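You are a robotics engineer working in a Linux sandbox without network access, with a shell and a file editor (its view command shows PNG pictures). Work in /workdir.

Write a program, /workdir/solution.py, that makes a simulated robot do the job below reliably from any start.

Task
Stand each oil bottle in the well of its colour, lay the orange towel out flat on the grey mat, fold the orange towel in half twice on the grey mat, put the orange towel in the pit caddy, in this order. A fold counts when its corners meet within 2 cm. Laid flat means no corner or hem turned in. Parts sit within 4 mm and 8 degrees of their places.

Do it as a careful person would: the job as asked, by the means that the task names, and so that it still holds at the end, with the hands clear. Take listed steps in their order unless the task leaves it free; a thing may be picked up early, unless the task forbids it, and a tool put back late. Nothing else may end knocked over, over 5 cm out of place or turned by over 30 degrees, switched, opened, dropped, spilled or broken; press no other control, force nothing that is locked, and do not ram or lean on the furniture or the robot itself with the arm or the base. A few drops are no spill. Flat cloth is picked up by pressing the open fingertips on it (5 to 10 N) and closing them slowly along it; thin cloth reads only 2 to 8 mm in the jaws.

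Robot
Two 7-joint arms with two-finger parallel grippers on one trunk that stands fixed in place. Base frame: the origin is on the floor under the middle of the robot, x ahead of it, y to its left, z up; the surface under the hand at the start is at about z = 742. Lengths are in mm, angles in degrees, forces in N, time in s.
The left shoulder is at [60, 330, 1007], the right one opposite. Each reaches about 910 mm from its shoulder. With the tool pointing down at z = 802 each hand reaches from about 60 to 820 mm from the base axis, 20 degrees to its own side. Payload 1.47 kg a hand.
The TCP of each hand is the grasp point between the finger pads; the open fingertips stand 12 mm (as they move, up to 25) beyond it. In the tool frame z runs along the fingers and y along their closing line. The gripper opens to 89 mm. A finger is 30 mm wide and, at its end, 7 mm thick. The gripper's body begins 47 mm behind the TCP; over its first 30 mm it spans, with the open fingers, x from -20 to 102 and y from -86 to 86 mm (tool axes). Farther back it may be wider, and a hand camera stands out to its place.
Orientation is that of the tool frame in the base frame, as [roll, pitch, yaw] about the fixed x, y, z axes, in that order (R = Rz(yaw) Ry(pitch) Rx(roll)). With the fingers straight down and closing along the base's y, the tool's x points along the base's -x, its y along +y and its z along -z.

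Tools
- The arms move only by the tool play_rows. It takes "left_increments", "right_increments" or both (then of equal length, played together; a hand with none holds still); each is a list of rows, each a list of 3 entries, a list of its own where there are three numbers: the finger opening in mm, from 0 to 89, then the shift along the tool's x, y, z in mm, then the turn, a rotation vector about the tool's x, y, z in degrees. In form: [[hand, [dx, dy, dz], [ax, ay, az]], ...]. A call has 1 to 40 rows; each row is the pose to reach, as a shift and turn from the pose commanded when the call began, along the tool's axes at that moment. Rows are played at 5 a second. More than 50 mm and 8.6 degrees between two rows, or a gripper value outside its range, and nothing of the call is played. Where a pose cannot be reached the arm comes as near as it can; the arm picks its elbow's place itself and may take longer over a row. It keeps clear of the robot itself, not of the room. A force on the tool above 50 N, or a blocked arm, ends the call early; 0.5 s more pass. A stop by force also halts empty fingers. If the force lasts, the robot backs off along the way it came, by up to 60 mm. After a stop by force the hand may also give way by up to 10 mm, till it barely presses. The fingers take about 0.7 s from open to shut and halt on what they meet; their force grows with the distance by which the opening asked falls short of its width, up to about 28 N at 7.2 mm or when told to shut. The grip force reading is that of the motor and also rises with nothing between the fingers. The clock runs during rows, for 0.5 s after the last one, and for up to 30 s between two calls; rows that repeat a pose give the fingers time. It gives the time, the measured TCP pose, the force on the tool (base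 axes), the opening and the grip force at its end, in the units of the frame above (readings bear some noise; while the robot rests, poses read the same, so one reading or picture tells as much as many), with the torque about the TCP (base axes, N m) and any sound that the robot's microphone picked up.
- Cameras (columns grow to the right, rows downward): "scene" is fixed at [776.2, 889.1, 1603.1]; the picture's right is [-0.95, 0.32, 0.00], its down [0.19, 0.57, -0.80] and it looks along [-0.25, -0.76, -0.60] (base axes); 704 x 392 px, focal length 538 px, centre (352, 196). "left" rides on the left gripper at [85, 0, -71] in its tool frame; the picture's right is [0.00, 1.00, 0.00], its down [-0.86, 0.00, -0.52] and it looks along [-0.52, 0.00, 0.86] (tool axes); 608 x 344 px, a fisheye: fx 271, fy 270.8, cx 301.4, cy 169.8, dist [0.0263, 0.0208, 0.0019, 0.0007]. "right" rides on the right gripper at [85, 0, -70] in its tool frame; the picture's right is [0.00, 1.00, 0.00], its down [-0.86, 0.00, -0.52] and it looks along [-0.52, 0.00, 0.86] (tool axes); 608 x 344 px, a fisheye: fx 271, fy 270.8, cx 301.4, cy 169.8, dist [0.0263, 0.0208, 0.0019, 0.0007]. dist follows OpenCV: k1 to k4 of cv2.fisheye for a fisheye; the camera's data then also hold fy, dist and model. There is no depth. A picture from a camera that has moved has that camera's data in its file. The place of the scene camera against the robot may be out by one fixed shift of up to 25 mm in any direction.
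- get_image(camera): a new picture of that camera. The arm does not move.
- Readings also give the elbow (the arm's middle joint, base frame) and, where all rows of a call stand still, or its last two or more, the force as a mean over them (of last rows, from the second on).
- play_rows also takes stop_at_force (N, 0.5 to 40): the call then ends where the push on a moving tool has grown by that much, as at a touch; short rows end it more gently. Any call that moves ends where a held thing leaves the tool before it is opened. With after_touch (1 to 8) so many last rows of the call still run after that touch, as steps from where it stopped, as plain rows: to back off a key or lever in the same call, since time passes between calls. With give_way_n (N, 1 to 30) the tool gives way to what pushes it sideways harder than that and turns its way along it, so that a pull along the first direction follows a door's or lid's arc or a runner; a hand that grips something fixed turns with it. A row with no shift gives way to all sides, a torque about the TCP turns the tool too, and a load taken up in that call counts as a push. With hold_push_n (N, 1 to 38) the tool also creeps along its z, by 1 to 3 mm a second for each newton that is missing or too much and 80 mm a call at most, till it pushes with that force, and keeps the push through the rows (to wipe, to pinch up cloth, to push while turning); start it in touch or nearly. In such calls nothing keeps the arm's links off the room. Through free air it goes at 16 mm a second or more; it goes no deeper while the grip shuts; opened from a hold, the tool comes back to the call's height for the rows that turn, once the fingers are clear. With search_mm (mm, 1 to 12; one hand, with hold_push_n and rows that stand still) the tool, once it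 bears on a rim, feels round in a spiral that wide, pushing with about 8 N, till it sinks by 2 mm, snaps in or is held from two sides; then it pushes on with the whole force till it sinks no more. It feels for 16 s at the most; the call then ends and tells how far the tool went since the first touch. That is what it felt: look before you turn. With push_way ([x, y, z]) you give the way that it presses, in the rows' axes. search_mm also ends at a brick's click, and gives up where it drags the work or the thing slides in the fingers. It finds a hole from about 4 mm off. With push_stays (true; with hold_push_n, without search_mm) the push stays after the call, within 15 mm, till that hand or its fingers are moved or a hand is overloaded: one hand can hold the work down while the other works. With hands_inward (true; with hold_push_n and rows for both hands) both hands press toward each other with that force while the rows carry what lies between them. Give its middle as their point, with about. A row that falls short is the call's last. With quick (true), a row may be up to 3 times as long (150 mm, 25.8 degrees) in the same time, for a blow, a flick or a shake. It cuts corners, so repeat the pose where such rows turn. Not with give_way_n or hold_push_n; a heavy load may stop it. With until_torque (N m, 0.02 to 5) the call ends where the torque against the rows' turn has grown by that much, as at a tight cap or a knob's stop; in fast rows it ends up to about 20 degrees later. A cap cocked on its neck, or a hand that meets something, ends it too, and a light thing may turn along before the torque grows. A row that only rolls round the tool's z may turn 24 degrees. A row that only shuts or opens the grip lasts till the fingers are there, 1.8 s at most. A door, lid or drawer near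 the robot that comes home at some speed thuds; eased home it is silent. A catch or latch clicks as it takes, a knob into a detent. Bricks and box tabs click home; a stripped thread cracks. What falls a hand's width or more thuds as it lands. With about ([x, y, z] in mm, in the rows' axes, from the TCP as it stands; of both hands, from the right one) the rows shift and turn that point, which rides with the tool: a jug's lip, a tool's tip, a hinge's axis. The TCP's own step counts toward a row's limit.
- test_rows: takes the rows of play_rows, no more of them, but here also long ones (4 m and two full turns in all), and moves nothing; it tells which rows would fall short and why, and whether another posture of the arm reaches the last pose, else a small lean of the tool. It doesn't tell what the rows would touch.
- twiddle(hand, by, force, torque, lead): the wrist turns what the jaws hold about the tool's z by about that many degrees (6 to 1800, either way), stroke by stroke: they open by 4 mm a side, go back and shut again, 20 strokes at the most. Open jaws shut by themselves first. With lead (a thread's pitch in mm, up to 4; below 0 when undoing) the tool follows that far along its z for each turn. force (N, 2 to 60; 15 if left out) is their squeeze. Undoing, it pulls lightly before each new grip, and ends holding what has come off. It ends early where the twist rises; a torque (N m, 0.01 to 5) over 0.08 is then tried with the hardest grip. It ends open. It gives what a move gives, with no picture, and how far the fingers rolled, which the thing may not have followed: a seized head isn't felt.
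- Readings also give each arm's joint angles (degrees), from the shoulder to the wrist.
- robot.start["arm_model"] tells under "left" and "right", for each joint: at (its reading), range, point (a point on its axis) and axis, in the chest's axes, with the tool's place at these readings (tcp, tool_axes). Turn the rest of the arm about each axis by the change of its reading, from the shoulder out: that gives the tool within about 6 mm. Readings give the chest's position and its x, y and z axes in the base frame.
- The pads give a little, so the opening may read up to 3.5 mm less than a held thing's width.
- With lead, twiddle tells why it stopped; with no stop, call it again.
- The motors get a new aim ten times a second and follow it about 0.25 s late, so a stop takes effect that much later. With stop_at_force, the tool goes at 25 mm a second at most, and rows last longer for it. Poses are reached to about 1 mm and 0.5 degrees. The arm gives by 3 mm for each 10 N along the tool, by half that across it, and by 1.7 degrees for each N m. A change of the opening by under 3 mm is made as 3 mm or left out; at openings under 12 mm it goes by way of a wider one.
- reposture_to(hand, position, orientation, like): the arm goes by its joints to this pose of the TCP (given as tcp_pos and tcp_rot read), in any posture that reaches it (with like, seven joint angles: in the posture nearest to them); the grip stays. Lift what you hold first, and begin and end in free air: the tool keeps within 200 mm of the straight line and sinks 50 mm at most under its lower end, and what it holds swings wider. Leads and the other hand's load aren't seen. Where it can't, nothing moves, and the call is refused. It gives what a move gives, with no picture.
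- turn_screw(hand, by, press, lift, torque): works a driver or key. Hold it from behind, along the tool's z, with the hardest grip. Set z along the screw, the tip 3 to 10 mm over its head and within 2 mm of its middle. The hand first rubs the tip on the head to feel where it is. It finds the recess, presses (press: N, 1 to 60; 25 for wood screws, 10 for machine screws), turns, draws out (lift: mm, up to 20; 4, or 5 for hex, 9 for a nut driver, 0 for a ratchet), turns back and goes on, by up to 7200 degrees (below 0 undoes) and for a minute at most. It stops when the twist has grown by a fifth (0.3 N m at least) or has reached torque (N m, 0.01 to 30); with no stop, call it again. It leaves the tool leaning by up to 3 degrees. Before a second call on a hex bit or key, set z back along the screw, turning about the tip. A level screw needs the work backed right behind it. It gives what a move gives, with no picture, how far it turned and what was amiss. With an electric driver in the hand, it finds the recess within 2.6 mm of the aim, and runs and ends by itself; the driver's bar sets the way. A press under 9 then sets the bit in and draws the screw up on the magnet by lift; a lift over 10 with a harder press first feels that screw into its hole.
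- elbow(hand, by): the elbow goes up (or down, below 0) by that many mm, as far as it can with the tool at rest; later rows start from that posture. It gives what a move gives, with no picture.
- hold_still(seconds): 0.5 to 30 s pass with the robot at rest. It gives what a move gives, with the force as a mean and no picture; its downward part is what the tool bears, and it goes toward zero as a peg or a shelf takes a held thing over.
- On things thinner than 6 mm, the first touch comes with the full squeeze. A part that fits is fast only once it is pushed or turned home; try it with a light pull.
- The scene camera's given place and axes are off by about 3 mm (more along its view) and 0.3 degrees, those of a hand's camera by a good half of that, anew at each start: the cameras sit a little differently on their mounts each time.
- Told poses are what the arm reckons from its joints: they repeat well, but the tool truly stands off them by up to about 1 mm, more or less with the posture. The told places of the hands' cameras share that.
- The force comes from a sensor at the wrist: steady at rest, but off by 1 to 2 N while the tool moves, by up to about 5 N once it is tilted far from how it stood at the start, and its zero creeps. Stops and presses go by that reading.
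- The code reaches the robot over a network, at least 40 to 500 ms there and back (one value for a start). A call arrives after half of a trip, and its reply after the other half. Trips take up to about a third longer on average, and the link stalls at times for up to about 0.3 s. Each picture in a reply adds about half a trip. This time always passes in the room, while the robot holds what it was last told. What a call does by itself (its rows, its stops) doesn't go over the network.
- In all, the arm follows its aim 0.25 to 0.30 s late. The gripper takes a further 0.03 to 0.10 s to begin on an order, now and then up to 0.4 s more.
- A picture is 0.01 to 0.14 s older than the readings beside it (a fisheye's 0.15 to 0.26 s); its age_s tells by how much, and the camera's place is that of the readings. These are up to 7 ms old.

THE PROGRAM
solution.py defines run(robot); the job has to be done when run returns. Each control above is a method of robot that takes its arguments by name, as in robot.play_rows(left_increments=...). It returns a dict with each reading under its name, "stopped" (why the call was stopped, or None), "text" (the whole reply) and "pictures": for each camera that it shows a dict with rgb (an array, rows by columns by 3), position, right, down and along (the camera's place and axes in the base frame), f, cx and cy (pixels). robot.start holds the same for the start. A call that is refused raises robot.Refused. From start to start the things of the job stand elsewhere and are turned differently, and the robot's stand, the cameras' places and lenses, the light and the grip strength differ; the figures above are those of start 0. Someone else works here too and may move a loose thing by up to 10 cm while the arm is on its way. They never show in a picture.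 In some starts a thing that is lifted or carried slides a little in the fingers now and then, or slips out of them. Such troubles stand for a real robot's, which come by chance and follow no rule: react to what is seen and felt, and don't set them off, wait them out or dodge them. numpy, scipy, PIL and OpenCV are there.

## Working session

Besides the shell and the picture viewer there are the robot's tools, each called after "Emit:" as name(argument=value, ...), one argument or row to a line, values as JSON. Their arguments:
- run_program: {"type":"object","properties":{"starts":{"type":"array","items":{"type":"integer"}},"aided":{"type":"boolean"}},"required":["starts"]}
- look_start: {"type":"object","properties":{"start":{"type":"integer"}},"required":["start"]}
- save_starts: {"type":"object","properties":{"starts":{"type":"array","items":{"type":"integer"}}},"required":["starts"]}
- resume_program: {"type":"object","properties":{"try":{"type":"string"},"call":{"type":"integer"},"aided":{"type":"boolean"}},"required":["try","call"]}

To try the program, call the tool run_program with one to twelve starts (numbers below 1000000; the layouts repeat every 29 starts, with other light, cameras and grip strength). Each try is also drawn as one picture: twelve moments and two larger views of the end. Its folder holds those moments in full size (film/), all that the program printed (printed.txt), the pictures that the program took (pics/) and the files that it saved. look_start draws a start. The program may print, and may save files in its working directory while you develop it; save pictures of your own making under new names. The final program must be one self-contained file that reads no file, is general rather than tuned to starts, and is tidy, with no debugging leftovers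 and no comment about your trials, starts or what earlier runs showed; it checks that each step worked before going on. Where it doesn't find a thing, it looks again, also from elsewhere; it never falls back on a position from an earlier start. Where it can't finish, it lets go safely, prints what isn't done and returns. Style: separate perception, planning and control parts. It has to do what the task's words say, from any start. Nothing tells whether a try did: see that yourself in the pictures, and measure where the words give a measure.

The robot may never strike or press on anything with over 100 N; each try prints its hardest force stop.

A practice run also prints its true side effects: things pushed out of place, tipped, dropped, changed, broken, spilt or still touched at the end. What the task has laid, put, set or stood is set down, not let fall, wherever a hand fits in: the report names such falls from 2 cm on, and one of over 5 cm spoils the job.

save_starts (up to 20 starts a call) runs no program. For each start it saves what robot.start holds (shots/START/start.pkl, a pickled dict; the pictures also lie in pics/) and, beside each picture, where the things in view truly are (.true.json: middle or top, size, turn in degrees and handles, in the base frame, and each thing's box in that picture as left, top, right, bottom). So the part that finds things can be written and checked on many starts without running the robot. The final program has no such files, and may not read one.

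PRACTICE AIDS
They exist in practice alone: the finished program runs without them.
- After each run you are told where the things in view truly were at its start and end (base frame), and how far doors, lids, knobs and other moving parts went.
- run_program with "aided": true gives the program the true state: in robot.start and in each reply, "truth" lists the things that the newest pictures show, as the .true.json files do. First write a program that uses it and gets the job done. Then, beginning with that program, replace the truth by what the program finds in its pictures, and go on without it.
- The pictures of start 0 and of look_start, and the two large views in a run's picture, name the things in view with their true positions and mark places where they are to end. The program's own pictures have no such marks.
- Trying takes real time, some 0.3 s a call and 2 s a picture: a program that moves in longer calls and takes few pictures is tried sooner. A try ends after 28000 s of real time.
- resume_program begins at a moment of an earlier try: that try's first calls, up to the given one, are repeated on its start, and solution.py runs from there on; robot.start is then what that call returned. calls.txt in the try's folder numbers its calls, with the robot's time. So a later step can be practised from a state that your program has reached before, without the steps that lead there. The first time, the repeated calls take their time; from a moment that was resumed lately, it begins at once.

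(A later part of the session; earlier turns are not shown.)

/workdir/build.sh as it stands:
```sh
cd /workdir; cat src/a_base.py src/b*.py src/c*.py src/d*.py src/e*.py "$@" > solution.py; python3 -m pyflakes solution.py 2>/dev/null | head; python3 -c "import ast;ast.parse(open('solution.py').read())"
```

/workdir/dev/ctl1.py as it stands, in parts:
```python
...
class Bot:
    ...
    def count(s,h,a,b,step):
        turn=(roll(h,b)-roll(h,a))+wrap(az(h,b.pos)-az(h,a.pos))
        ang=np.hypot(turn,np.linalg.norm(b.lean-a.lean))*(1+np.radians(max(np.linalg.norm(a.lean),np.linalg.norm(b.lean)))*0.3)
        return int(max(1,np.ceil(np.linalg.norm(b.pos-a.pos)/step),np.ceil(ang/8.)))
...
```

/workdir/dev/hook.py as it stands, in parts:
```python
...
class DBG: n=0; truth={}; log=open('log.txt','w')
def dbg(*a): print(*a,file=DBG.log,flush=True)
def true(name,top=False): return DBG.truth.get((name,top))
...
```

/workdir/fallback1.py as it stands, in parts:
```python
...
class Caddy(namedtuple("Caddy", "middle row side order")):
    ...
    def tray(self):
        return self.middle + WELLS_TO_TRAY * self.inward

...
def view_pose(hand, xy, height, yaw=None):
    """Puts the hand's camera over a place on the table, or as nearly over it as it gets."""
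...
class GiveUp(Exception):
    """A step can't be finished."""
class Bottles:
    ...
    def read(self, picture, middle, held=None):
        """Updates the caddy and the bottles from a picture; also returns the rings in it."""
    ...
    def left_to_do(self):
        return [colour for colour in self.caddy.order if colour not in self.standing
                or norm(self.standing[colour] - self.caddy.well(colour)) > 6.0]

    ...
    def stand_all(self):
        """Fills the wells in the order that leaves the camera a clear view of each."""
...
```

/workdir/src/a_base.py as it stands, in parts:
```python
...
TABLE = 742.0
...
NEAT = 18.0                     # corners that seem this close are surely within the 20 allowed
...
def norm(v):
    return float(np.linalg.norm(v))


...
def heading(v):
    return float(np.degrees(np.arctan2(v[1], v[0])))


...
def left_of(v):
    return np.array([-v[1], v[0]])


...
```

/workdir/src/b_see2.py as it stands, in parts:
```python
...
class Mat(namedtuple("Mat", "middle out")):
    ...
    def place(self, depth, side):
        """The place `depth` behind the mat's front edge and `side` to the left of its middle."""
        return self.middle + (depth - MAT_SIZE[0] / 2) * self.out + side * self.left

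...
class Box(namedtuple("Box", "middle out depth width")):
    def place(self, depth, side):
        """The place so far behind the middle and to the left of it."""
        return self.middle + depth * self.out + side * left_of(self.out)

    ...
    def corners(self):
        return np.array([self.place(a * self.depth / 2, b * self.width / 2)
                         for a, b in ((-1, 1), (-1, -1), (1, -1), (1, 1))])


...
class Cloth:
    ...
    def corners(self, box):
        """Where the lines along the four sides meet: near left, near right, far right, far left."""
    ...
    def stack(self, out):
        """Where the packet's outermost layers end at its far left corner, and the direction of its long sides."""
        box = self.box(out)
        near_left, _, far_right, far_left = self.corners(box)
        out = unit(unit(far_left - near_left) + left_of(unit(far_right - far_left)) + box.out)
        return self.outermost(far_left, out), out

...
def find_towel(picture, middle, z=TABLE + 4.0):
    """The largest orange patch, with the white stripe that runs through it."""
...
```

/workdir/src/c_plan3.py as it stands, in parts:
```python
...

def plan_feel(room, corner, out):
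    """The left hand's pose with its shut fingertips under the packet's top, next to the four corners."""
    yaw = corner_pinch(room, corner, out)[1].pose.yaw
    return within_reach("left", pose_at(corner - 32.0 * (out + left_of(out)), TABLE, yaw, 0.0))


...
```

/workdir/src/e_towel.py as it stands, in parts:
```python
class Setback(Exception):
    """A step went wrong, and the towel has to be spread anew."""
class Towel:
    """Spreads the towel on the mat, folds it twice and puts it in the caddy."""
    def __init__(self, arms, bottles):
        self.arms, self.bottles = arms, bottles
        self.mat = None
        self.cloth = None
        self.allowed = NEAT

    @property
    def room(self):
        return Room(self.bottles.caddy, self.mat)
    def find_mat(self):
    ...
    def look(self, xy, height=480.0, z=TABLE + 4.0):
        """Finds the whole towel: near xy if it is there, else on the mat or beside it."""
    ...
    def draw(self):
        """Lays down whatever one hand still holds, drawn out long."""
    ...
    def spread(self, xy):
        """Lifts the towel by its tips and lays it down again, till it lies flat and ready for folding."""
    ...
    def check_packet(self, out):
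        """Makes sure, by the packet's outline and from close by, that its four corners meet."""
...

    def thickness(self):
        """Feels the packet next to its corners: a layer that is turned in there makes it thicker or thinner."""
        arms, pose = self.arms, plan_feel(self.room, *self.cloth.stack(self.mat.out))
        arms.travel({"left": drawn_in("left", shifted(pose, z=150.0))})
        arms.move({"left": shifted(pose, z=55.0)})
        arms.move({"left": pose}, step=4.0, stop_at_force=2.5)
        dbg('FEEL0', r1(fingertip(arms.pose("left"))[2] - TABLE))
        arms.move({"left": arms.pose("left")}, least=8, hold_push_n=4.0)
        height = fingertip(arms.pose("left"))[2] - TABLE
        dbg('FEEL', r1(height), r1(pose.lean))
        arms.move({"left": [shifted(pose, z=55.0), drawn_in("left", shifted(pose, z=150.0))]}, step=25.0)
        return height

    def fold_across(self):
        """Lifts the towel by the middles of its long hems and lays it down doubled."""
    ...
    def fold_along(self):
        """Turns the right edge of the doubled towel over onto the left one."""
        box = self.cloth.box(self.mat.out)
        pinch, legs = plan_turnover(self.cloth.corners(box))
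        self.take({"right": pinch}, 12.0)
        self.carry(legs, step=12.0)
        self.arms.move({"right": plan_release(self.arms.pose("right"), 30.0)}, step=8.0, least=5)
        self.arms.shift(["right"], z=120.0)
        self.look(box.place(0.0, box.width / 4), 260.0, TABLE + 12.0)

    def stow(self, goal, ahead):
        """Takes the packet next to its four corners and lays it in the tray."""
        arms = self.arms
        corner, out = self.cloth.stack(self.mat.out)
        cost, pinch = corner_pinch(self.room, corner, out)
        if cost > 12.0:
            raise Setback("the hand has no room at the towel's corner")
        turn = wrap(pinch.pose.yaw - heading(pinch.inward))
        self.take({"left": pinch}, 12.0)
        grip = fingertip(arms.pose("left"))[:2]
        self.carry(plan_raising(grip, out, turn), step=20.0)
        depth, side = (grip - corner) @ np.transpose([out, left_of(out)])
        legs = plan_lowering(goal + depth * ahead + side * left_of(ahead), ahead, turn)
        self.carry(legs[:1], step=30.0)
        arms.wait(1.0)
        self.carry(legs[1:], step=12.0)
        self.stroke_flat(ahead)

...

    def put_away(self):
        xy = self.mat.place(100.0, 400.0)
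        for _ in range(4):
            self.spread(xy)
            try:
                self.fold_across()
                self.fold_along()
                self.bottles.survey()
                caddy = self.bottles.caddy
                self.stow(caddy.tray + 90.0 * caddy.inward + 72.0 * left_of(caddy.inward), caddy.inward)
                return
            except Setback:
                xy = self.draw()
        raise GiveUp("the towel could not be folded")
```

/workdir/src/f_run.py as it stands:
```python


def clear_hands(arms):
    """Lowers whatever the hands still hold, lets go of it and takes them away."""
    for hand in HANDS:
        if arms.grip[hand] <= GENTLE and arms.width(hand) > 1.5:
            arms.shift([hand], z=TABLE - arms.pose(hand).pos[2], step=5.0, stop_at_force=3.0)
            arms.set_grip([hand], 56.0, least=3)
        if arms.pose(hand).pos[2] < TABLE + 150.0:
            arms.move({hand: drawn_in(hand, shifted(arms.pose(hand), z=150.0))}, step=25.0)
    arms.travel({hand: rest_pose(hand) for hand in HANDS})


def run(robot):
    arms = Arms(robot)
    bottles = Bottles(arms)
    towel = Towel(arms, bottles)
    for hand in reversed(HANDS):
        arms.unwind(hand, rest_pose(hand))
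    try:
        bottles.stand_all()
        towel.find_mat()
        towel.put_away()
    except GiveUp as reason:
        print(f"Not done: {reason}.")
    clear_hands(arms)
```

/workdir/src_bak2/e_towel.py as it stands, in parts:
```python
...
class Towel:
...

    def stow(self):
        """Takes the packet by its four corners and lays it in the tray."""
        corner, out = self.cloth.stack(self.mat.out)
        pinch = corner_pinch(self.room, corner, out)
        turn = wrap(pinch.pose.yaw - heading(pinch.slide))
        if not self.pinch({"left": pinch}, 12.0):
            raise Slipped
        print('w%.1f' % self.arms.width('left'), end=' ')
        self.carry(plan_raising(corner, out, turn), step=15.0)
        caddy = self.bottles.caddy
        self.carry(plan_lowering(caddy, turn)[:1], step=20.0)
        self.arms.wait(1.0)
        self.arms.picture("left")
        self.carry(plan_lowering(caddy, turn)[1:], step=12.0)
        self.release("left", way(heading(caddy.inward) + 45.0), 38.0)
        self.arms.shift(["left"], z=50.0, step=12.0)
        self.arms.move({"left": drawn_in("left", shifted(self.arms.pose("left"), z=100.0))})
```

```bash
cd /workdir; grep -n "FEEL\|GAP\|stop_at\|hold_push" runs/088_start823078/log.txt | cut -c1-110
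```

```text
6:GAP 2 18.6
12:GAP 3 11.4
15:   . 546.5 play l14 [496.9, -147.8, 784.7] F[0.0, -0.4, 2.8] w0.0/22.7 q[31, 50, 24, 78, -22, 57, -33] e[26
16:FEEL0 17.7
17:   . 549.0 play l8 [497.0, -147.7, 783.8] F[-0.1, 0.0, 3.6] w0.0/22.5 q[31, 50, 24, 78, -22, 56, -33] e[267
18:FEEL 16.8 [0.0, 0.0]
22:   . 558.0 play l15 [496.5, -187.8, 783.3] F[0.0, -0.1, 3.1] w0.0/22.8 q[36, 56, 23, 67, -22, 61, -32] e[26
23:FEEL0 16.3
24:   . 560.4 play l8 [496.7, -187.8, 782.3] F[-0.1, -0.1, 3.8] w0.0/22.9 q[36, 56, 23, 67, -22, 61, -32] e[26
25:FEEL 15.3 [0.0, 0.0]
29:   . 571.0 play l14 [427.2, -145.4, 781.3] F[0.2, -0.2, 3.1] w0.0/22.4 q[33, 41, 24, 94, -21, 49, -28] e[24
30:FEEL0 14.3
31:   . 573.4 play l8 [427.5, -145.3, 780.5] F[0.0, -0.4, 4.0] w0.0/22.3 q[33, 41, 24, 94, -21, 49, -28] e[240
32:FEEL 13.5 [0.0, 0.0]
36:   . 581.5 play l14 [425.4, -185.3, 781.1] F[0.5, -0.4, 3.1] w0.0/23.0 q[37, 47, 24, 84, -21, 54, -26] e[24
37:FEEL0 14.1
38:   . 584.0 play l8 [425.3, -185.6, 779.9] F[-0.1, -0.2, 4.1] w0.0/22.5 q[37, 47, 24, 84, -21, 54, -26] e[24
39:FEEL 12.9 [0.0, 0.0]
43:   . 595.2 play l15 [556.9, -149.8, 766.4] F[-0.2, -0.5, 0.9] w0.0/22.4 q[33, 61, 21, 59, -20, 63, -40] e[2
44:FEEL0 -0.6
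45:   . 597.6 play l8 [556.6, -149.6, 766.4] F[-1.3, 0.9, 4.1] w0.0/22.7 q[33, 61, 21, 60, -20, 63, -40] e[284
46:FEEL -0.6 [0.0, 0.0]
```

```bash
cd /workdir; python - <<'EOF'
def sub(f,a,b):
    s=open(f).read(); assert s.count(a)==1,(f,a,s.count(a)); open(f,'w').write(s.replace(a,b))
s=open('src/e_towel.py').read()
i=s.index('    def put_away(self):')
s=s[:i]+'''    def check_tray(self):
        """Makes sure that the packet lies in the tray, with its corners still together."""
        caddy = self.bottles.caddy
        picture = self.arms.look("left", view_pose("left", caddy.tray + 15.0 * caddy.inward, 280.0))
        self.cloth = find_towel(picture, caddy.tray, TABLE + 14.0) or self.look(caddy.tray)
        if max(map(caddy.distance, self.cloth.outline)) > 0.0:
            raise Setback("the towel isn't inside the caddy")
        self.check_packet(caddy.inward)

    def put_away(self):
        """Goes through the towel's steps, and starts over wherever one of them goes wrong."""
        xy = self.mat.place(100.0, 400.0)
        for attempt in range(12):
            self.allowed, self.steps_done = NEAT + max(attempt - 5, 0), 0
            self.spread(xy)
            try:
                self.steps_done = 1
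                self.fold_across()
                self.fold_along()
                self.steps_done = 2
                self.bottles.stand_all()
                self.stow()
                self.check_tray()
                self.steps_done = 3
                return
            except Setback as reason:
                dbg('REDO', reason)
                self.draw()
                xy = self.cloth.middle
        raise GiveUp("the towel's corners could not be brought together")

'''
open('src/e_towel.py','w').write(s)
sub('src/e_towel.py','''        self.allowed = NEAT

''','''        self.allowed = NEAT
        self.steps_done = 0

''')
sub('src/e_towel.py','''260.0, TABLE + 12.0)
''','''260.0, TABLE + 12.0)
        self.check_packet(self.mat.out)
        corner, out = self.cloth.stack(self.mat.out)
        if abs(self.thickness(corner, out, 32.0) - self.thickness(corner, out, 100.0)) > 2.6:
            raise Setback("a corner is turned in")
''')
sub('src/e_towel.py','''    def thickness(self):
        """Feels the packet next to its corners: a layer that is turned in there makes it thicker or thinner."""
        arms, pose = self.arms, plan_feel(self.room, *self.cloth.stack(self.mat.out))
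''','''    def thickness(self, corner, out, back):
        """Feels how thick the packet is beside its left edge, so far back from its four corners."""
        arms, pose = self.arms, plan_feel(self.room, corner, out, back)
''')
sub('src/c_plan3.py','''def plan_feel(room, corner, out):
    """The left hand's pose with its shut fingertips under the packet's top, next to the four corners."""''','''def plan_feel(room, corner, out, back):
    """The pose in which the left hand's shut fingertips would reach the mat through the packet."""''')
sub('src/c_plan3.py',"corner - 32.0 * (out + left_of(out))","corner - back * out - 32.0 * left_of(out)")
sub('src/e_towel.py','''    def stow(self, goal, ahead):
        """Takes the packet next to its four corners and lays it in the tray."""
        arms = self.arms
''','''    def stow(self):
        """Takes the packet next to its four corners and lays it in the tray."""
        arms, ahead = self.arms, self.bottles.caddy.inward
        goal = self.bottles.caddy.tray + 90.0 * ahead + 72.0 * left_of(ahead)
''')
sub('src/f_run.py','''    try:
        bottles.stand_all()
        towel.find_mat()
        towel.put_away()
    except GiveUp as reason:
        print(f"Not done: {reason}.")
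''','''    try:
        bottles.stand_all()
        towel.find_mat()
        towel.put_away()
        bottles.stand_all()
    except (GiveUp, robot.Refused) as reason:
        steps = [] if bottles.caddy and not bottles.left_to_do() else ["standing the bottles in their wells"]
        steps += ["laying the towel flat", "folding it twice", "putting it in the caddy"][towel.steps_done:]
        print(f"Not done: {', '.join(steps) or 'the last look at the bottles'} ({reason}).")
''')
EOF
cat > dev/z_rec.py <<'EOF'

import json
REC=open('rec.txt','w')
def cs(): return np.array(true('orange towel')['own_corners'],float)
def rec(kind,**k):
    if not true('orange towel'): return
    print(json.dumps(dict(kind=kind,n=DBG.n,**{a:(np.round(b,1).tolist() if isinstance(b,(np.ndarray,float,np.floating)) else b) for a,b in k.items()},P={})),file=REC,flush=True)
def order():
    c=cs(); o=sorted(range(4),key=lambda i:c[i,0]); a,d=sorted(o[:2],key=lambda i:-c[i,1]); b,cc=sorted(o[2:],key=lambda i:-c[i,1]); return [a,b,cc,d]
def worst(): return max(norm((a-b)[:2]) for a,b in combinations(cs(),2))
_fa,_ck,_cp,_th,_dr=Towel.fold_across,Towel.check,Towel.check_packet,Towel.thickness,Towel.draw
def fa(T):
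    T.stage='one'
    if true('orange towel'): T.ids=order(); rec('flat',ids=T.ids,c=cs()[T.ids],pics=0,t=T.arms.reading['time'])
    print(f"\n[{T.arms.reading['time']:.0f}]",end=' ')
    _fa(T)
def cp(T,out):
    T.stage='two' if out is T.mat.out else 'stow'; T.out=out; print(T.stage,end=' '); _cp(T,out)
def ck(T,gap):
    w=''
    if true('orange towel'):
        c=cs()[T.ids]; rec(T.stage,ids=T.ids,c=c,gap=float(gap),**(dict(inw=np.array(heading(T.out)),out=np.array(heading(T.out))) if T.stage=='stow' else {}))
        w='/%.0f'%(max(norm((c[0]-c[1])[:2]),norm((c[2]-c[3])[:2])) if T.stage=='one' else worst())
    print(f'{gap:.1f}{w}',end=' '); T.stage='close'; _ck(T,gap)
def th(T,*a):
    h=_th(T,*a); print(f'h{h:.1f}',end=' '); return h
Towel.fold_across,Towel.check,Towel.check_packet,Towel.thickness=fa,ck,cp,th
EOF
sh build.sh src/f_run.py dev/hook.py dev/z_rec.py; python -c "
import random; random.seed(88)
L=list(range(29)); random.shuffle(L); print([random.randrange(1000,34000)*29+l for l in L])"
```

```text
[499312, 871333, 407097, 445912, 364900, 57441, 476152, 891185, 76573, 974817, 747442, 760842, 925958, 981623, 157537, 961977, 308186, 755776, 54959, 292537, 268972, 843256, 620297, 68324, 281523, 226553, 191062, 760879, 572182]
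```

Emit:
run_program(
  starts=[499312,871333,407097,445912,364900,57441,476152,891185,76573,974817,747442,760842],
  aided=true,
)

```text
start 499312: the program ran to its end; ended at 525 s after 247 calls; force stops 0; side effects: none; picture: runs/089_start499312/film.png
truly, at the start (base frame, mm): pit caddy middle [545.0, -20.0, 761.0], turned -175.0 degrees; green capped oil middle [485.0, 26.0, 792.0], turned -175.0 degrees; yellow capped oil middle [596.0, 37.0, 792.0], turned -175.0 degrees; red capped oil middle [517.0, -21.0, 793.0], turned -175.0 degrees; blue capped oil middle [540.0, 32.0, 792.0], turned -175.0 degrees; purple capped oil middle [573.0, -15.0, 793.0], turned -175.0 degrees; orange towel middle [307.0, 91.0, 760.0], its own corners [[322.0, 84.0, 743.0], [397.0, 156.0, 743.0], [344.0, 165.0, 775.0], [330.0, -63.0, 759.0]], 29% lying open; grey mat top [465.0, -305.0, 741.0], turned 90.0 degrees; pit caddy top [547.0, -40.0, 745.0], turned 5.0 degrees; red tape gun middle [624.0, 252.0, 769.0], turned 10.0 degrees; brown spares carton right bottom flap middle [499.0, 415.0, 744.0], turned to -0.0 degrees (shut 90.0, open 0.0); brown spares carton right wall middle [582.0, 415.0, 744.0], turned to 2.0 degrees (shut 90.0, open 0.0); brown spares carton back bottom flap middle [495.0, 445.0, 751.0], turned to 0.0 degrees (shut 90.0, open 0.0); brown spares carton back wall middle [582.0, 445.0, 751.0], turned to 178.0 degrees (shut 90.0, open 0.0)
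truly, at the end (base frame, mm): pit caddy middle [545.0, -20.0, 761.0], turned -175.0 degrees; green capped oil middle [605.0, 101.0, 792.0], turned -175.0 degrees; yellow capped oil middle [570.0, 97.0, 792.0], turned -175.0 degrees; red capped oil middle [535.0, 94.0, 792.0], turned -175.0 degrees; blue capped oil middle [499.0, 90.0, 792.0], turned -175.0 degrees; purple capped oil middle [463.0, 87.0, 792.0], turned -175.0 degrees; orange towel middle [555.0, -34.0, 759.0], its own corners [[627.0, -112.0, 753.0], [621.0, -112.0, 749.0], [620.0, -103.0, 749.0], [614.0, -115.0, 774.0]], 26% lying open; grey mat top [465.0, -305.0, 741.0], turned 90.0 degrees; pit caddy top [547.0, -40.0, 745.0], turned 5.0 degrees; brown spares carton back bottom flap middle [495.0, 445.0, 751.0], turned to 0.0 degrees (shut 90.0, open 0.0); brown spares carton right bottom flap middle [499.0, 415.0, 744.0], turned to -0.0 degrees (shut 90.0, open 0.0); brown spares carton back wall middle [582.0, 445.0, 751.0], turned to 178.0 degrees (shut 90.0, open 0.0); brown spares carton right wall middle [582.0, 415.0, 744.0], turned to 2.0 degrees (shut 90.0, open 0.0); brown spares carton back top flap middle [668.0, 445.0, 751.0], turned to 0.0 degrees (shut 90.0, open 0.0); red tape gun middle [624.0, 252.0, 769.0], turned 10.0 degrees; folded club t-shirt middle [345.0, -655.0, 771.0], turned -89.0 degrees
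truly, parts that move: brown spares carton right bottom flap turns from 90 (shut) to 0 (open) degrees: -0 at the start, -0 to -0 on the way, -0 at the end; brown spares carton right wall turns from 90 (shut) to 0 (open) degrees: 2 at the start, 2 to 2 on the way, 2 at the end; brown spares carton back bottom flap turns from 90 (shut) to 0 (open) degrees: 0 at the start, 0 to 0 on the way, 0 at the end; brown spares carton back wall turns from 90 (shut) to 0 (open) degrees: 178 at the start, 178 to 178 on the way, 178 at the end; brown spares carton back top flap turns from 90 (shut) to 0 (open) degrees: 0 at the start, 0 to 0 on the way, 0 at the end; brown spares carton right top flap turns from 90 (shut) to 0 (open) degrees: -0 at the start, -0 to -0 on the way, -0 at the end; brown spares carton front bottom flap turns from 90 (shut) to 0 (open) degrees: 0 at the start, 0 to 0 on the way, 0 at the end

[333] 8.5/9 two 12.1/13 13.5/13 h12.6 h12.8 stow 14.2/13 16.8/13

start 871333: the program ran to its end; ended at 3029 s after 1430 calls; force stops 0; side effects: none; picture: runs/089_start871333/film.png
truly, at the start (base frame, mm): pit caddy middle [612.0, 76.0, 761.0], turned -104.0 degrees; green capped oil middle [548.0, 34.0, 793.0], turned -104.0 degrees; yellow capped oil middle [575.0, 143.0, 792.0], turned -104.0 degrees; red capped oil middle [603.0, 50.0, 793.0], turned -104.0 degrees; blue capped oil middle [561.0, 89.0, 792.0], turned -104.0 degrees; purple capped oil middle [617.0, 104.0, 792.0], turned -104.0 degrees; orange towel middle [299.0, 170.0, 761.0], its own corners [[310.0, 162.0, 743.0], [404.0, 188.0, 754.0], [360.0, 227.0, 771.0], [285.0, 30.0, 743.0]], 27% lying open; grey mat top [515.0, -255.0, 741.0], turned 90.0 degrees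; pit caddy top [631.0, 71.0, 745.0], turned 76.0 degrees; brown spares carton right bottom flap middle [550.0, 465.0, 744.0], turned to -0.0 degrees (shut 90.0, open 0.0); red tape gun middle [674.0, 302.0, 769.0], turned 10.0 degrees; brown spares carton back bottom flap middle [546.0, 495.0, 751.0], turned to 0.0 degrees (shut 90.0, open 0.0); brown spares carton right wall middle [632.0, 465.0, 744.0], turned to 2.0 degrees (shut 90.0, open 0.0)
truly, at the end (base frame, mm): pit caddy middle [612.0, 76.0, 761.0], turned -104.0 degrees; green capped oil middle [518.0, 172.0, 792.0], turned -103.0 degrees; yellow capped oil middle [509.0, 138.0, 792.0], turned -104.0 degrees; red capped oil middle [502.0, 103.0, 792.0], turned -104.0 degrees; blue capped oil middle [493.0, 69.0, 792.0], turned -104.0 degrees; purple capped oil middle [484.0, 35.0, 793.0], turned -103.0 degrees; orange towel middle [633.0, 79.0, 760.0], its own corners [[730.0, 124.0, 747.0], [733.0, 120.0, 755.0], [726.0, 117.0, 774.0], [721.0, 113.0, 748.0]], 26% lying open; grey mat top [515.0, -255.0, 741.0], turned 90.0 degrees; pit caddy top [631.0, 71.0, 745.0], turned 76.0 degrees; brown spares carton right bottom flap middle [550.0, 465.0, 744.0], turned to -0.0 degrees (shut 90.0, open 0.0); brown spares carton back bottom flap middle [546.0, 495.0, 751.0], turned to 0.0 degrees (shut 90.0, open 0.0); folded club t-shirt middle [395.0, -605.0, 771.0], turned -89.0 degrees; brown spares carton right wall middle [632.0, 465.0, 744.0], turned to 2.0 degrees (shut 90.0, open 0.0); brown spares carton back wall middle [632.0, 495.0, 751.0], turned to 178.0 degrees (shut 90.0, open 0.0); folded club t-shirt middle [405.0, -601.0, 750.0], turned -91.0 degrees; red tape gun middle [674.0, 302.0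, 769.0], turned 10.0 degrees
truly, parts that move: brown spares carton right bottom flap turns from 90 (shut) to 0 (open) degrees: -0 at the start, -0 to -0 on the way, -0 at the end; brown spares carton back bottom flap turns from 90 (shut) to 0 (open) degrees: 0 at the start, 0 to 0 on the way, 0 at the end; brown spares carton right wall turns from 90 (shut) to 0 (open) degrees: 2 at the start, 2 to 2 on the way, 2 at the end; brown spares carton back wall turns from 90 (shut) to 0 (open) degrees: 178 at the start, 178 to 178 on the way, 178 at the end; brown spares carton back top flap turns from 90 (shut) to 0 (open) degrees: 0 at the start, 0 to 0 on the way, 0 at the end; brown spares carton front bottom flap turns from 90 (shut) to 0 (open) degrees: 0 at the start, 0 to 0 on the way, 0 at the end; brown spares carton right top flap turns from 90 (shut) to 0 (open) degrees: -0 at the start, -0 to -0 on the way, -0 at the end; brown spares carton left bottom flap turns from 90 (shut) to 0 (open) degrees: 0 at the start, 0 to 0 on the way, 0 at the end

[1053] 19.4/24 
[1418] 15.7/19 two 15.4/15 18.5/15 
[1964] 13.4/8 two 18.9/16 
[2362] 14.7/21 two 11.5/16 15.7/16 h12.1 h11.9 stow 19.8/18 
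[2851] 14.2/19 two 13.9/16 9.6/16 h12.4 h12.4 stow 17.3/14 9.1/14

start 407097: the program ran to its end; ended at 1587 s after 785 calls; force stops 0; side effects: none; picture: runs/089_start407097/film.png
truly, at the start (base frame, mm): pit caddy middle [633.0, 51.0, 761.0], turned 178.0 degrees; green capped oil middle [579.0, 104.0, 792.0], turned 178.0 degrees; yellow capped oil middle [691.0, 101.0, 792.0], turned 178.0 degrees; red capped oil middle [605.0, 54.0, 792.0], turned 178.0 degrees; blue capped oil middle [635.0, 103.0, 792.0], turned 178.0 degrees; purple capped oil middle [661.0, 52.0, 792.0], turned 178.0 degrees; orange towel middle [283.0, 153.0, 761.0], its own corners [[295.0, 131.0, 743.0], [375.0, 203.0, 743.0], [217.0, 189.0, 793.0], [295.0, 7.0, 750.0]], 28% lying open; grey mat top [465.0, -255.0, 741.0], turned 90.0 degrees; pit caddy top [633.0, 30.0, 745.0], turned -2.0 degrees; red tape gun middle [624.0, 302.0, 769.0], turned 10.0 degrees; brown spares carton right bottom flap middle [499.0, 465.0, 744.0], turned to -0.0 degrees (shut 90.0, open 0.0); brown spares carton back bottom flap middle [495.0, 495.0, 751.0], turned to 0.0 degrees (shut 90.0, open 0.0); teal club t-shirt middle [636.0, -600.0, 766.0], its own corners (two of the hem, then the upper outer ends) [[644.0, -583.0, 741.0], [586.0, -617.0, 741.0], [549.0, -639.0, 745.0], [709.0, -534.0, 741.0]], the middle of its top edge [521.0, -601.0, 741.0], 24% lying open; brown spares carton right wall middle [582.0, 465.0, 744.0], turned to 2.0 degrees (shut 90.0, open 0.0)
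truly, at the end (base frame, mm): pit caddy middle [633.0, 51.0, 761.0], turned 178.0 degrees; green capped oil middle [708.0, 163.0, 792.0], turned 178.0 degrees; yellow capped oil middle [673.0, 164.0, 792.0], turned 178.0 degrees; red capped oil middle [637.0, 165.0, 792.0], turned 178.0 degrees; blue capped oil middle [602.0, 166.0, 792.0], turned 178.0 degrees; purple capped oil middle [566.0, 167.0, 792.0], turned 178.0 degrees; orange towel middle [641.0, 31.0, 760.0], its own corners [[709.0, -52.0, 758.0], [705.0, -51.0, 753.0], [699.0, -52.0, 749.0], [699.0, -48.0, 780.0]], 26% lying open; grey mat top [465.0, -255.0, 741.0], turned 90.0 degrees; pit caddy top [633.0, 31.0, 745.0], turned -2.0 degrees; brown spares carton back bottom flap middle [495.0, 495.0, 751.0], turned to 0.0 degrees (shut 90.0, open 0.0); brown spares carton right wall middle [582.0, 465.0, 744.0], turned to 2.0 degrees (shut 90.0, open 0.0); brown spares carton back wall middle [582.0, 495.0, 751.0], turned to 178.0 degrees (shut 90.0, open 0.0); red tape gun middle [624.0, 302.0, 769.0], turned 10.0 degrees; folded club t-shirt middle [345.0, -605.0, 771.0], turned -89.0 degrees; folded club t-shirt middle [355.0, -601.0, 750.0], turned -91.0 degrees; brown spares carton back top flap middle [668.0, 495.0, 751.0], turned to 0.0 degrees (shut 90.0, open 0.0)
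truly, parts that move: brown spares carton right bottom flap turns from 90 (shut) to 0 (open) degrees: -0 at the start, -0 to -0 on the way, -0 at the end; brown spares carton back bottom flap turns from 90 (shut) to 0 (open) degrees: 0 at the start, 0 to 0 on the way, 0 at the end; brown spares carton right wall turns from 90 (shut) to 0 (open) degrees: 2 at the start, 2 to 2 on the way, 2 at the end; brown spares carton back wall turns from 90 (shut) to 0 (open) degrees: 178 at the start, 178 to 178 on the way, 178 at the end; brown spares carton back top flap turns from 90 (shut) to 0 (open) degrees: 0 at the start, 0 to 0 on the way, 0 at the end; brown spares carton right top flap turns from 90 (shut) to 0 (open) degrees: -0 at the start, -0 to -0 on the way, -0 at the end; brown spares carton left bottom flap turns from 90 (shut) to 0 (open) degrees: 0 at the start, 0 to 0 on the way, 0 at the end; brown spares carton left wall turns from 90 (shut) to 0 (open) degrees: 2 at the start, 2 to 2 on the way, 2 at the end

[291] 14.5/18 two 10.1/16 14.5/16 h13.9 h13.2 stow 17.2/27 27.9/27 
[778] 37.0/36 
[988] 11.9/23 two 12.8/21 19.5/21 
[1411] 13.8/14 two 12.9/14 17.1/14 h12.8 h12.4 stow 17.0/11 16.2/11

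start 445912: the program ran to its end; ended at 561 s after 256 calls; force stops 0; side effects: none; picture: runs/089_start445912/film.png
truly, at the start (base frame, mm): pit caddy middle [716.0, 80.0, 761.0], turned -100.0 degrees; green capped oil middle [655.0, 34.0, 793.0], turned -100.0 degrees; yellow capped oil middle [674.0, 144.0, 792.0], turned -100.0 degrees; red capped oil middle [709.0, 53.0, 793.0], turned -100.0 degrees; blue capped oil middle [664.0, 89.0, 792.0], turned -100.0 degrees; purple capped oil middle [719.0, 108.0, 792.0], turned -100.0 degrees; orange towel middle [318.0, 158.0, 761.0], its own corners [[328.0, 154.0, 743.0], [415.0, 205.0, 757.0], [381.0, 230.0, 794.0], [320.0, 6.0, 751.0]], 27% lying open; grey mat top [515.0, -255.0, 741.0], turned 90.0 degrees; red tape gun middle [674.0, 302.0, 769.0], turned 10.0 degrees; brown spares carton right bottom flap middle [549.0, 465.0, 744.0], turned to -0.0 degrees (shut 90.0, open 0.0); brown spares carton back bottom flap middle [545.0, 495.0, 751.0], turned to 0.0 degrees (shut 90.0, open 0.0); brown spares carton right wall middle [632.0, 465.0, 744.0], turned to 2.0 degrees (shut 90.0, open 0.0); brown spares carton back wall middle [632.0, 495.0, 751.0], turned to 178.0 degrees (shut 90.0, open 0.0); brown spares carton back top flap middle [718.0, 495.0, 751.0], turned to 0.0 degrees (shut 90.0, open 0.0)
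truly, at the end (base frame, mm): pit caddy middle [716.0, 80.0, 761.0], turned -100.0 degrees; green capped oil middle [616.0, 170.0, 792.0], turned -100.0 degrees; yellow capped oil middle [609.0, 135.0, 792.0], turned -100.0 degrees; red capped oil middle [604.0, 100.0, 792.0], turned -177.0 degrees; blue capped oil middle [597.0, 65.0, 792.0], turned -101.0 degrees; purple capped oil middle [591.0, 31.0, 793.0], turned 178.0 degrees; orange towel middle [746.0, 79.0, 760.0], its own corners [[833.0, 118.0, 766.0], [836.0, 117.0, 747.0], [845.0, 127.0, 753.0], [846.0, 119.0, 758.0]], 26% lying open; grey mat top [515.0, -255.0, 741.0], turned 90.0 degrees; pit caddy top [735.0, 76.0, 745.0], turned 80.0 degrees; brown spares carton right bottom flap middle [549.0, 465.0, 744.0], turned to -0.0 degrees (shut 90.0, open 0.0); brown spares carton back bottom flap middle [545.0, 495.0, 751.0], turned to 0.0 degrees (shut 90.0, open 0.0); folded club t-shirt middle [395.0, -605.0, 771.0], turned -89.0 degrees; brown spares carton right wall middle [632.0, 465.0, 744.0], turned to 2.0 degrees (shut 90.0, open 0.0); brown spares carton back wall middle [632.0, 495.0, 751.0], turned to 178.0 degrees (shut 90.0, open 0.0); folded club t-shirt middle [405.0, -600.0, 750.0], turned -91.0 degrees; red tape gun middle [674.0, 302.0, 769.0], turned 10.0 degrees
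truly, parts that move: brown spares carton right bottom flap turns from 90 (shut) to 0 (open) degrees: -0 at the start, -0 to -0 on the way, -0 at the end; brown spares carton back bottom flap turns from 90 (shut) to 0 (open) degrees: 0 at the start, 0 to 0 on the way, 0 at the end; brown spares carton right wall turns from 90 (shut) to 0 (open) degrees: 2 at the start, 2 to 2 on the way, 2 at the end; brown spares carton back wall turns from 90 (shut) to 0 (open) degrees: 178 at the start, 178 to 178 on the way, 178 at the end; brown spares carton back top flap turns from 90 (shut) to 0 (open) degrees: 0 at the start, 0 to 0 on the way, 0 at the end; brown spares carton front bottom flap turns from 90 (shut) to 0 (open) degrees: 0 at the start, 0 to 0 on the way, 0 at the end; brown spares carton right top flap turns from 90 (shut) to 0 (open) degrees: -0 at the start, -0 to -0 on the way, -0 at the end

[366] 13.6/18 two 8.3/14 14.1/14 h13.6 h13.0 stow 17.9/15 16.9/15

start 364900: the program ran to its end; ended at 1493 s after 750 calls; force stops 0; side effects: none; picture: runs/089_start364900/film.png
truly, at the start (base frame, mm): pit caddy middle [695.0, 163.0, 761.0], turned -98.0 degrees; green capped oil middle [636.0, 114.0, 793.0], turned -98.0 degrees; yellow capped oil middle [651.0, 225.0, 792.0], turned -98.0 degrees; red capped oil middle [690.0, 136.0, 793.0], turned -98.0 degrees; blue capped oil middle [644.0, 170.0, 792.0], turned -98.0 degrees; purple capped oil middle [697.0, 191.0, 792.0], turned -98.0 degrees; orange towel middle [337.0, 214.0, 760.0], its own corners [[363.0, 166.0, 743.0], [410.0, 290.0, 751.0], [263.0, 244.0, 756.0], [424.0, 136.0, 743.0]], 25% lying open; grey mat top [565.0, -155.0, 741.0], turned 90.0 degrees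; pit caddy top [715.0, 160.0, 745.0], turned 82.0 degrees
truly, at the end (base frame, mm): pit caddy middle [695.0, 163.0, 761.0], turned -98.0 degrees; green capped oil middle [591.0, 249.0, 792.0], turned -98.0 degrees; yellow capped oil middle [587.0, 214.0, 792.0], turned -98.0 degrees; red capped oil middle [583.0, 179.0, 792.0], turned -97.0 degrees; blue capped oil middle [578.0, 144.0, 793.0], turned -97.0 degrees; purple capped oil middle [573.0, 109.0, 793.0], turned -98.0 degrees; orange towel middle [717.0, 164.0, 760.0], its own corners [[799.0, 204.0, 747.0], [808.0, 219.0, 761.0], [812.0, 225.0, 753.0], [809.0, 209.0, 750.0]], 27% lying open; grey mat top [565.0, -155.0, 741.0], turned 90.0 degrees; pit caddy top [715.0, 160.0, 745.0], turned 82.0 degrees; folded club t-shirt middle [445.0, -505.0, 771.0], turned -89.0 degrees; folded club t-shirt middle [455.0, -500.0, 750.0], turned -91.0 degrees; brown spares carton right bottom flap middle [599.0, 565.0, 744.0], turned to -0.0 degrees (shut 90.0, open 0.0); red tape gun middle [724.0, 402.0, 769.0], turned 10.0 degrees; brown spares carton back bottom flap middle [595.0, 595.0, 751.0], turned to 0.0 degrees (shut 90.0, open 0.0); brown spares carton right wall middle [682.0, 565.0, 744.0], turned to 2.0 degrees (shut 90.0, open 0.0); brown spares carton back wall middle [682.0, 595.0, 751.0], turned to 178.0 degrees (shut 90.0, open 0.0)
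truly, parts that move: brown spares carton right bottom flap turns from 90 (shut) to 0 (open) degrees: -0 at the start, -0 to -0 on the way, -0 at the end; brown spares carton back bottom flap turns from 90 (shut) to 0 (open) degrees: 0 at the start, 0 to 0 on the way, 0 at the end; brown spares carton right wall turns from 90 (shut) to 0 (open) degrees: 2 at the start, 2 to 2 on the way, 2 at the end; brown spares carton back wall turns from 90 (shut) to 0 (open) degrees: 178 at the start, 178 to 178 on the way, 178 at the end; brown spares carton back top flap turns from 90 (shut) to 0 (open) degrees: 0 at the start, 0 to 0 on the way, 0 at the end; brown spares carton right top flap turns from 90 (shut) to 0 (open) degrees: -0 at the start, -0 to -0 on the way, -0 at the end

[406] 14.0/16 two 17.2/18 18.9/18 
[915] 12.3/17 two 19.6/24 
[1310] 12.5/10 two 17.5/26 3.5/26 h14.4 h13.9 stow 16.2/25 1.8/25

start 57441: the program ran to its end; ended at 6421 s after 3201 calls; force stops 0; side effects: none; picture: runs/089_start57441/film.png
truly, at the start (base frame, mm): pit caddy middle [678.0, 102.0, 761.0], turned 78.0 degrees; green capped oil middle [740.0, 147.0, 792.0], turned 78.0 degrees; yellow capped oil middle [718.0, 37.0, 794.0], turned 78.0 degrees; red capped oil middle [685.0, 129.0, 792.0], turned 78.0 degrees; blue capped oil middle [729.0, 92.0, 793.0], turned 78.0 degrees; purple capped oil middle [674.0, 74.0, 793.0], turned 78.0 degrees; orange towel middle [418.0, 245.0, 761.0], its own corners [[423.0, 201.0, 743.0], [517.0, 280.0, 748.0], [478.0, 308.0, 784.0], [381.0, 90.0, 761.0]], 29% lying open; grey mat top [615.0, -155.0, 741.0], turned 90.0 degrees; pit caddy top [658.0, 106.0, 745.0], turned -102.0 degrees; red tape gun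 middle [774.0, 402.0, 769.0], turned 10.0 degrees; brown spares carton right bottom flap middle [649.0, 565.0, 744.0], turned to -0.0 degrees (shut 90.0, open 0.0); brown spares carton back bottom flap middle [645.0, 595.0, 751.0], turned to 0.0 degrees (shut 90.0, open 0.0); folded club t-shirt middle [495.0, -504.0, 771.0], turned -89.0 degrees; brown spares carton right wall middle [732.0, 565.0, 744.0], turned to 2.0 degrees (shut 90.0, open 0.0); folded club t-shirt middle [505.0, -500.0, 750.0], turned -91.0 degrees; brown spares carton back wall middle [732.0, 595.0, 751.0], turned to 178.0 degrees (shut 90.0, open 0.0)
truly, at the end (base frame, mm): pit caddy middle [678.0, 102.0, 761.0], turned 78.0 degrees; green capped oil middle [775.0, 11.0, 794.0], turned 82.0 degrees; yellow capped oil middle [782.0, 46.0, 793.0], turned 93.0 degrees; red capped oil middle [789.0, 80.0, 793.0], turned 85.0 degrees; blue capped oil middle [797.0, 115.0, 793.0], turned 87.0 degrees; purple capped oil middle [804.0, 149.0, 792.0], turned 89.0 degrees; orange towel middle [666.0, 106.0, 757.0], its own corners [[564.0, 63.0, 759.0], [564.0, 61.0, 753.0], [572.0, 71.0, 749.0], [571.0, 79.0, 774.0]], 27% lying open; grey mat top [615.0, -155.0, 741.0], turned 90.0 degrees; pit caddy top [658.0, 106.0, 745.0], turned -102.0 degrees; folded club t-shirt middle [495.0, -504.0, 771.0], turned -89.0 degrees; folded club t-shirt middle [505.0, -500.0, 750.0], turned -91.0 degrees; brown spares carton right bottom flap middle [649.0, 565.0, 744.0], turned to -0.0 degrees (shut 90.0, open 0.0); brown spares carton back bottom flap middle [645.0, 595.0, 751.0], turned to 0.0 degrees (shut 90.0, open 0.0); red tape gun middle [774.0, 402.0, 769.0], turned 10.0 degrees; brown spares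 carton right wall middle [732.0, 565.0, 744.0], turned to 2.0 degrees (shut 90.0, open 0.0); brown spares carton back wall middle [732.0, 595.0, 751.0], turned to 178.0 degrees (shut 90.0, open 0.0)
truly, parts that move: brown spares carton right bottom flap turns from 90 (shut) to 0 (open) degrees: -0 at the start, -0 to -0 on the way, -0 at the end; brown spares carton back bottom flap turns from 90 (shut) to 0 (open) degrees: 0 at the start, 0 to 0 on the way, 0 at the end; brown spares carton right wall turns from 90 (shut) to 0 (open) degrees: 2 at the start, 2 to 2 on the way, 2 at the end; brown spares carton back wall turns from 90 (shut) to 0 (open) degrees: 178 at the start, 178 to 178 on the way, 178 at the end

[387] 13.0/18 two 13.0/22 11.0/22 h14.0 h13.1 stow 22.4/21 
[1386] 12.8/16 two 23.0/99 
[1802] 17.8/14 two 11.9/19 6.6/19 h14.1 h13.4 stow 25.8/31 
[2219] 12.3/21 two 15.2/21 22.4/21 
[2662] 18.3/22 
[3581] 19.2/22 
[4347] 12.0/16 two 14.4/18 16.9/18 h14.2 h14.5 stow 19.4/19 
[4738] 13.6/17 two 18.9/22 25.8/22 
[5338] 14.3/12 two 17.2/21 11.9/21 h14.6 h13.9 stow 23.5/15 
[5728] 12.6/13 two 19.7/23 22.9/23 
[6239] 12.1/14 two 18.6/15 13.9/15 h15.0 h14.8 stow 19.9/19 17.1/19

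start 476152: the program ran to its end; ended at 1580 s after 793 calls; force stops 0; side effects: none; picture: runs/089_start476152/film.png
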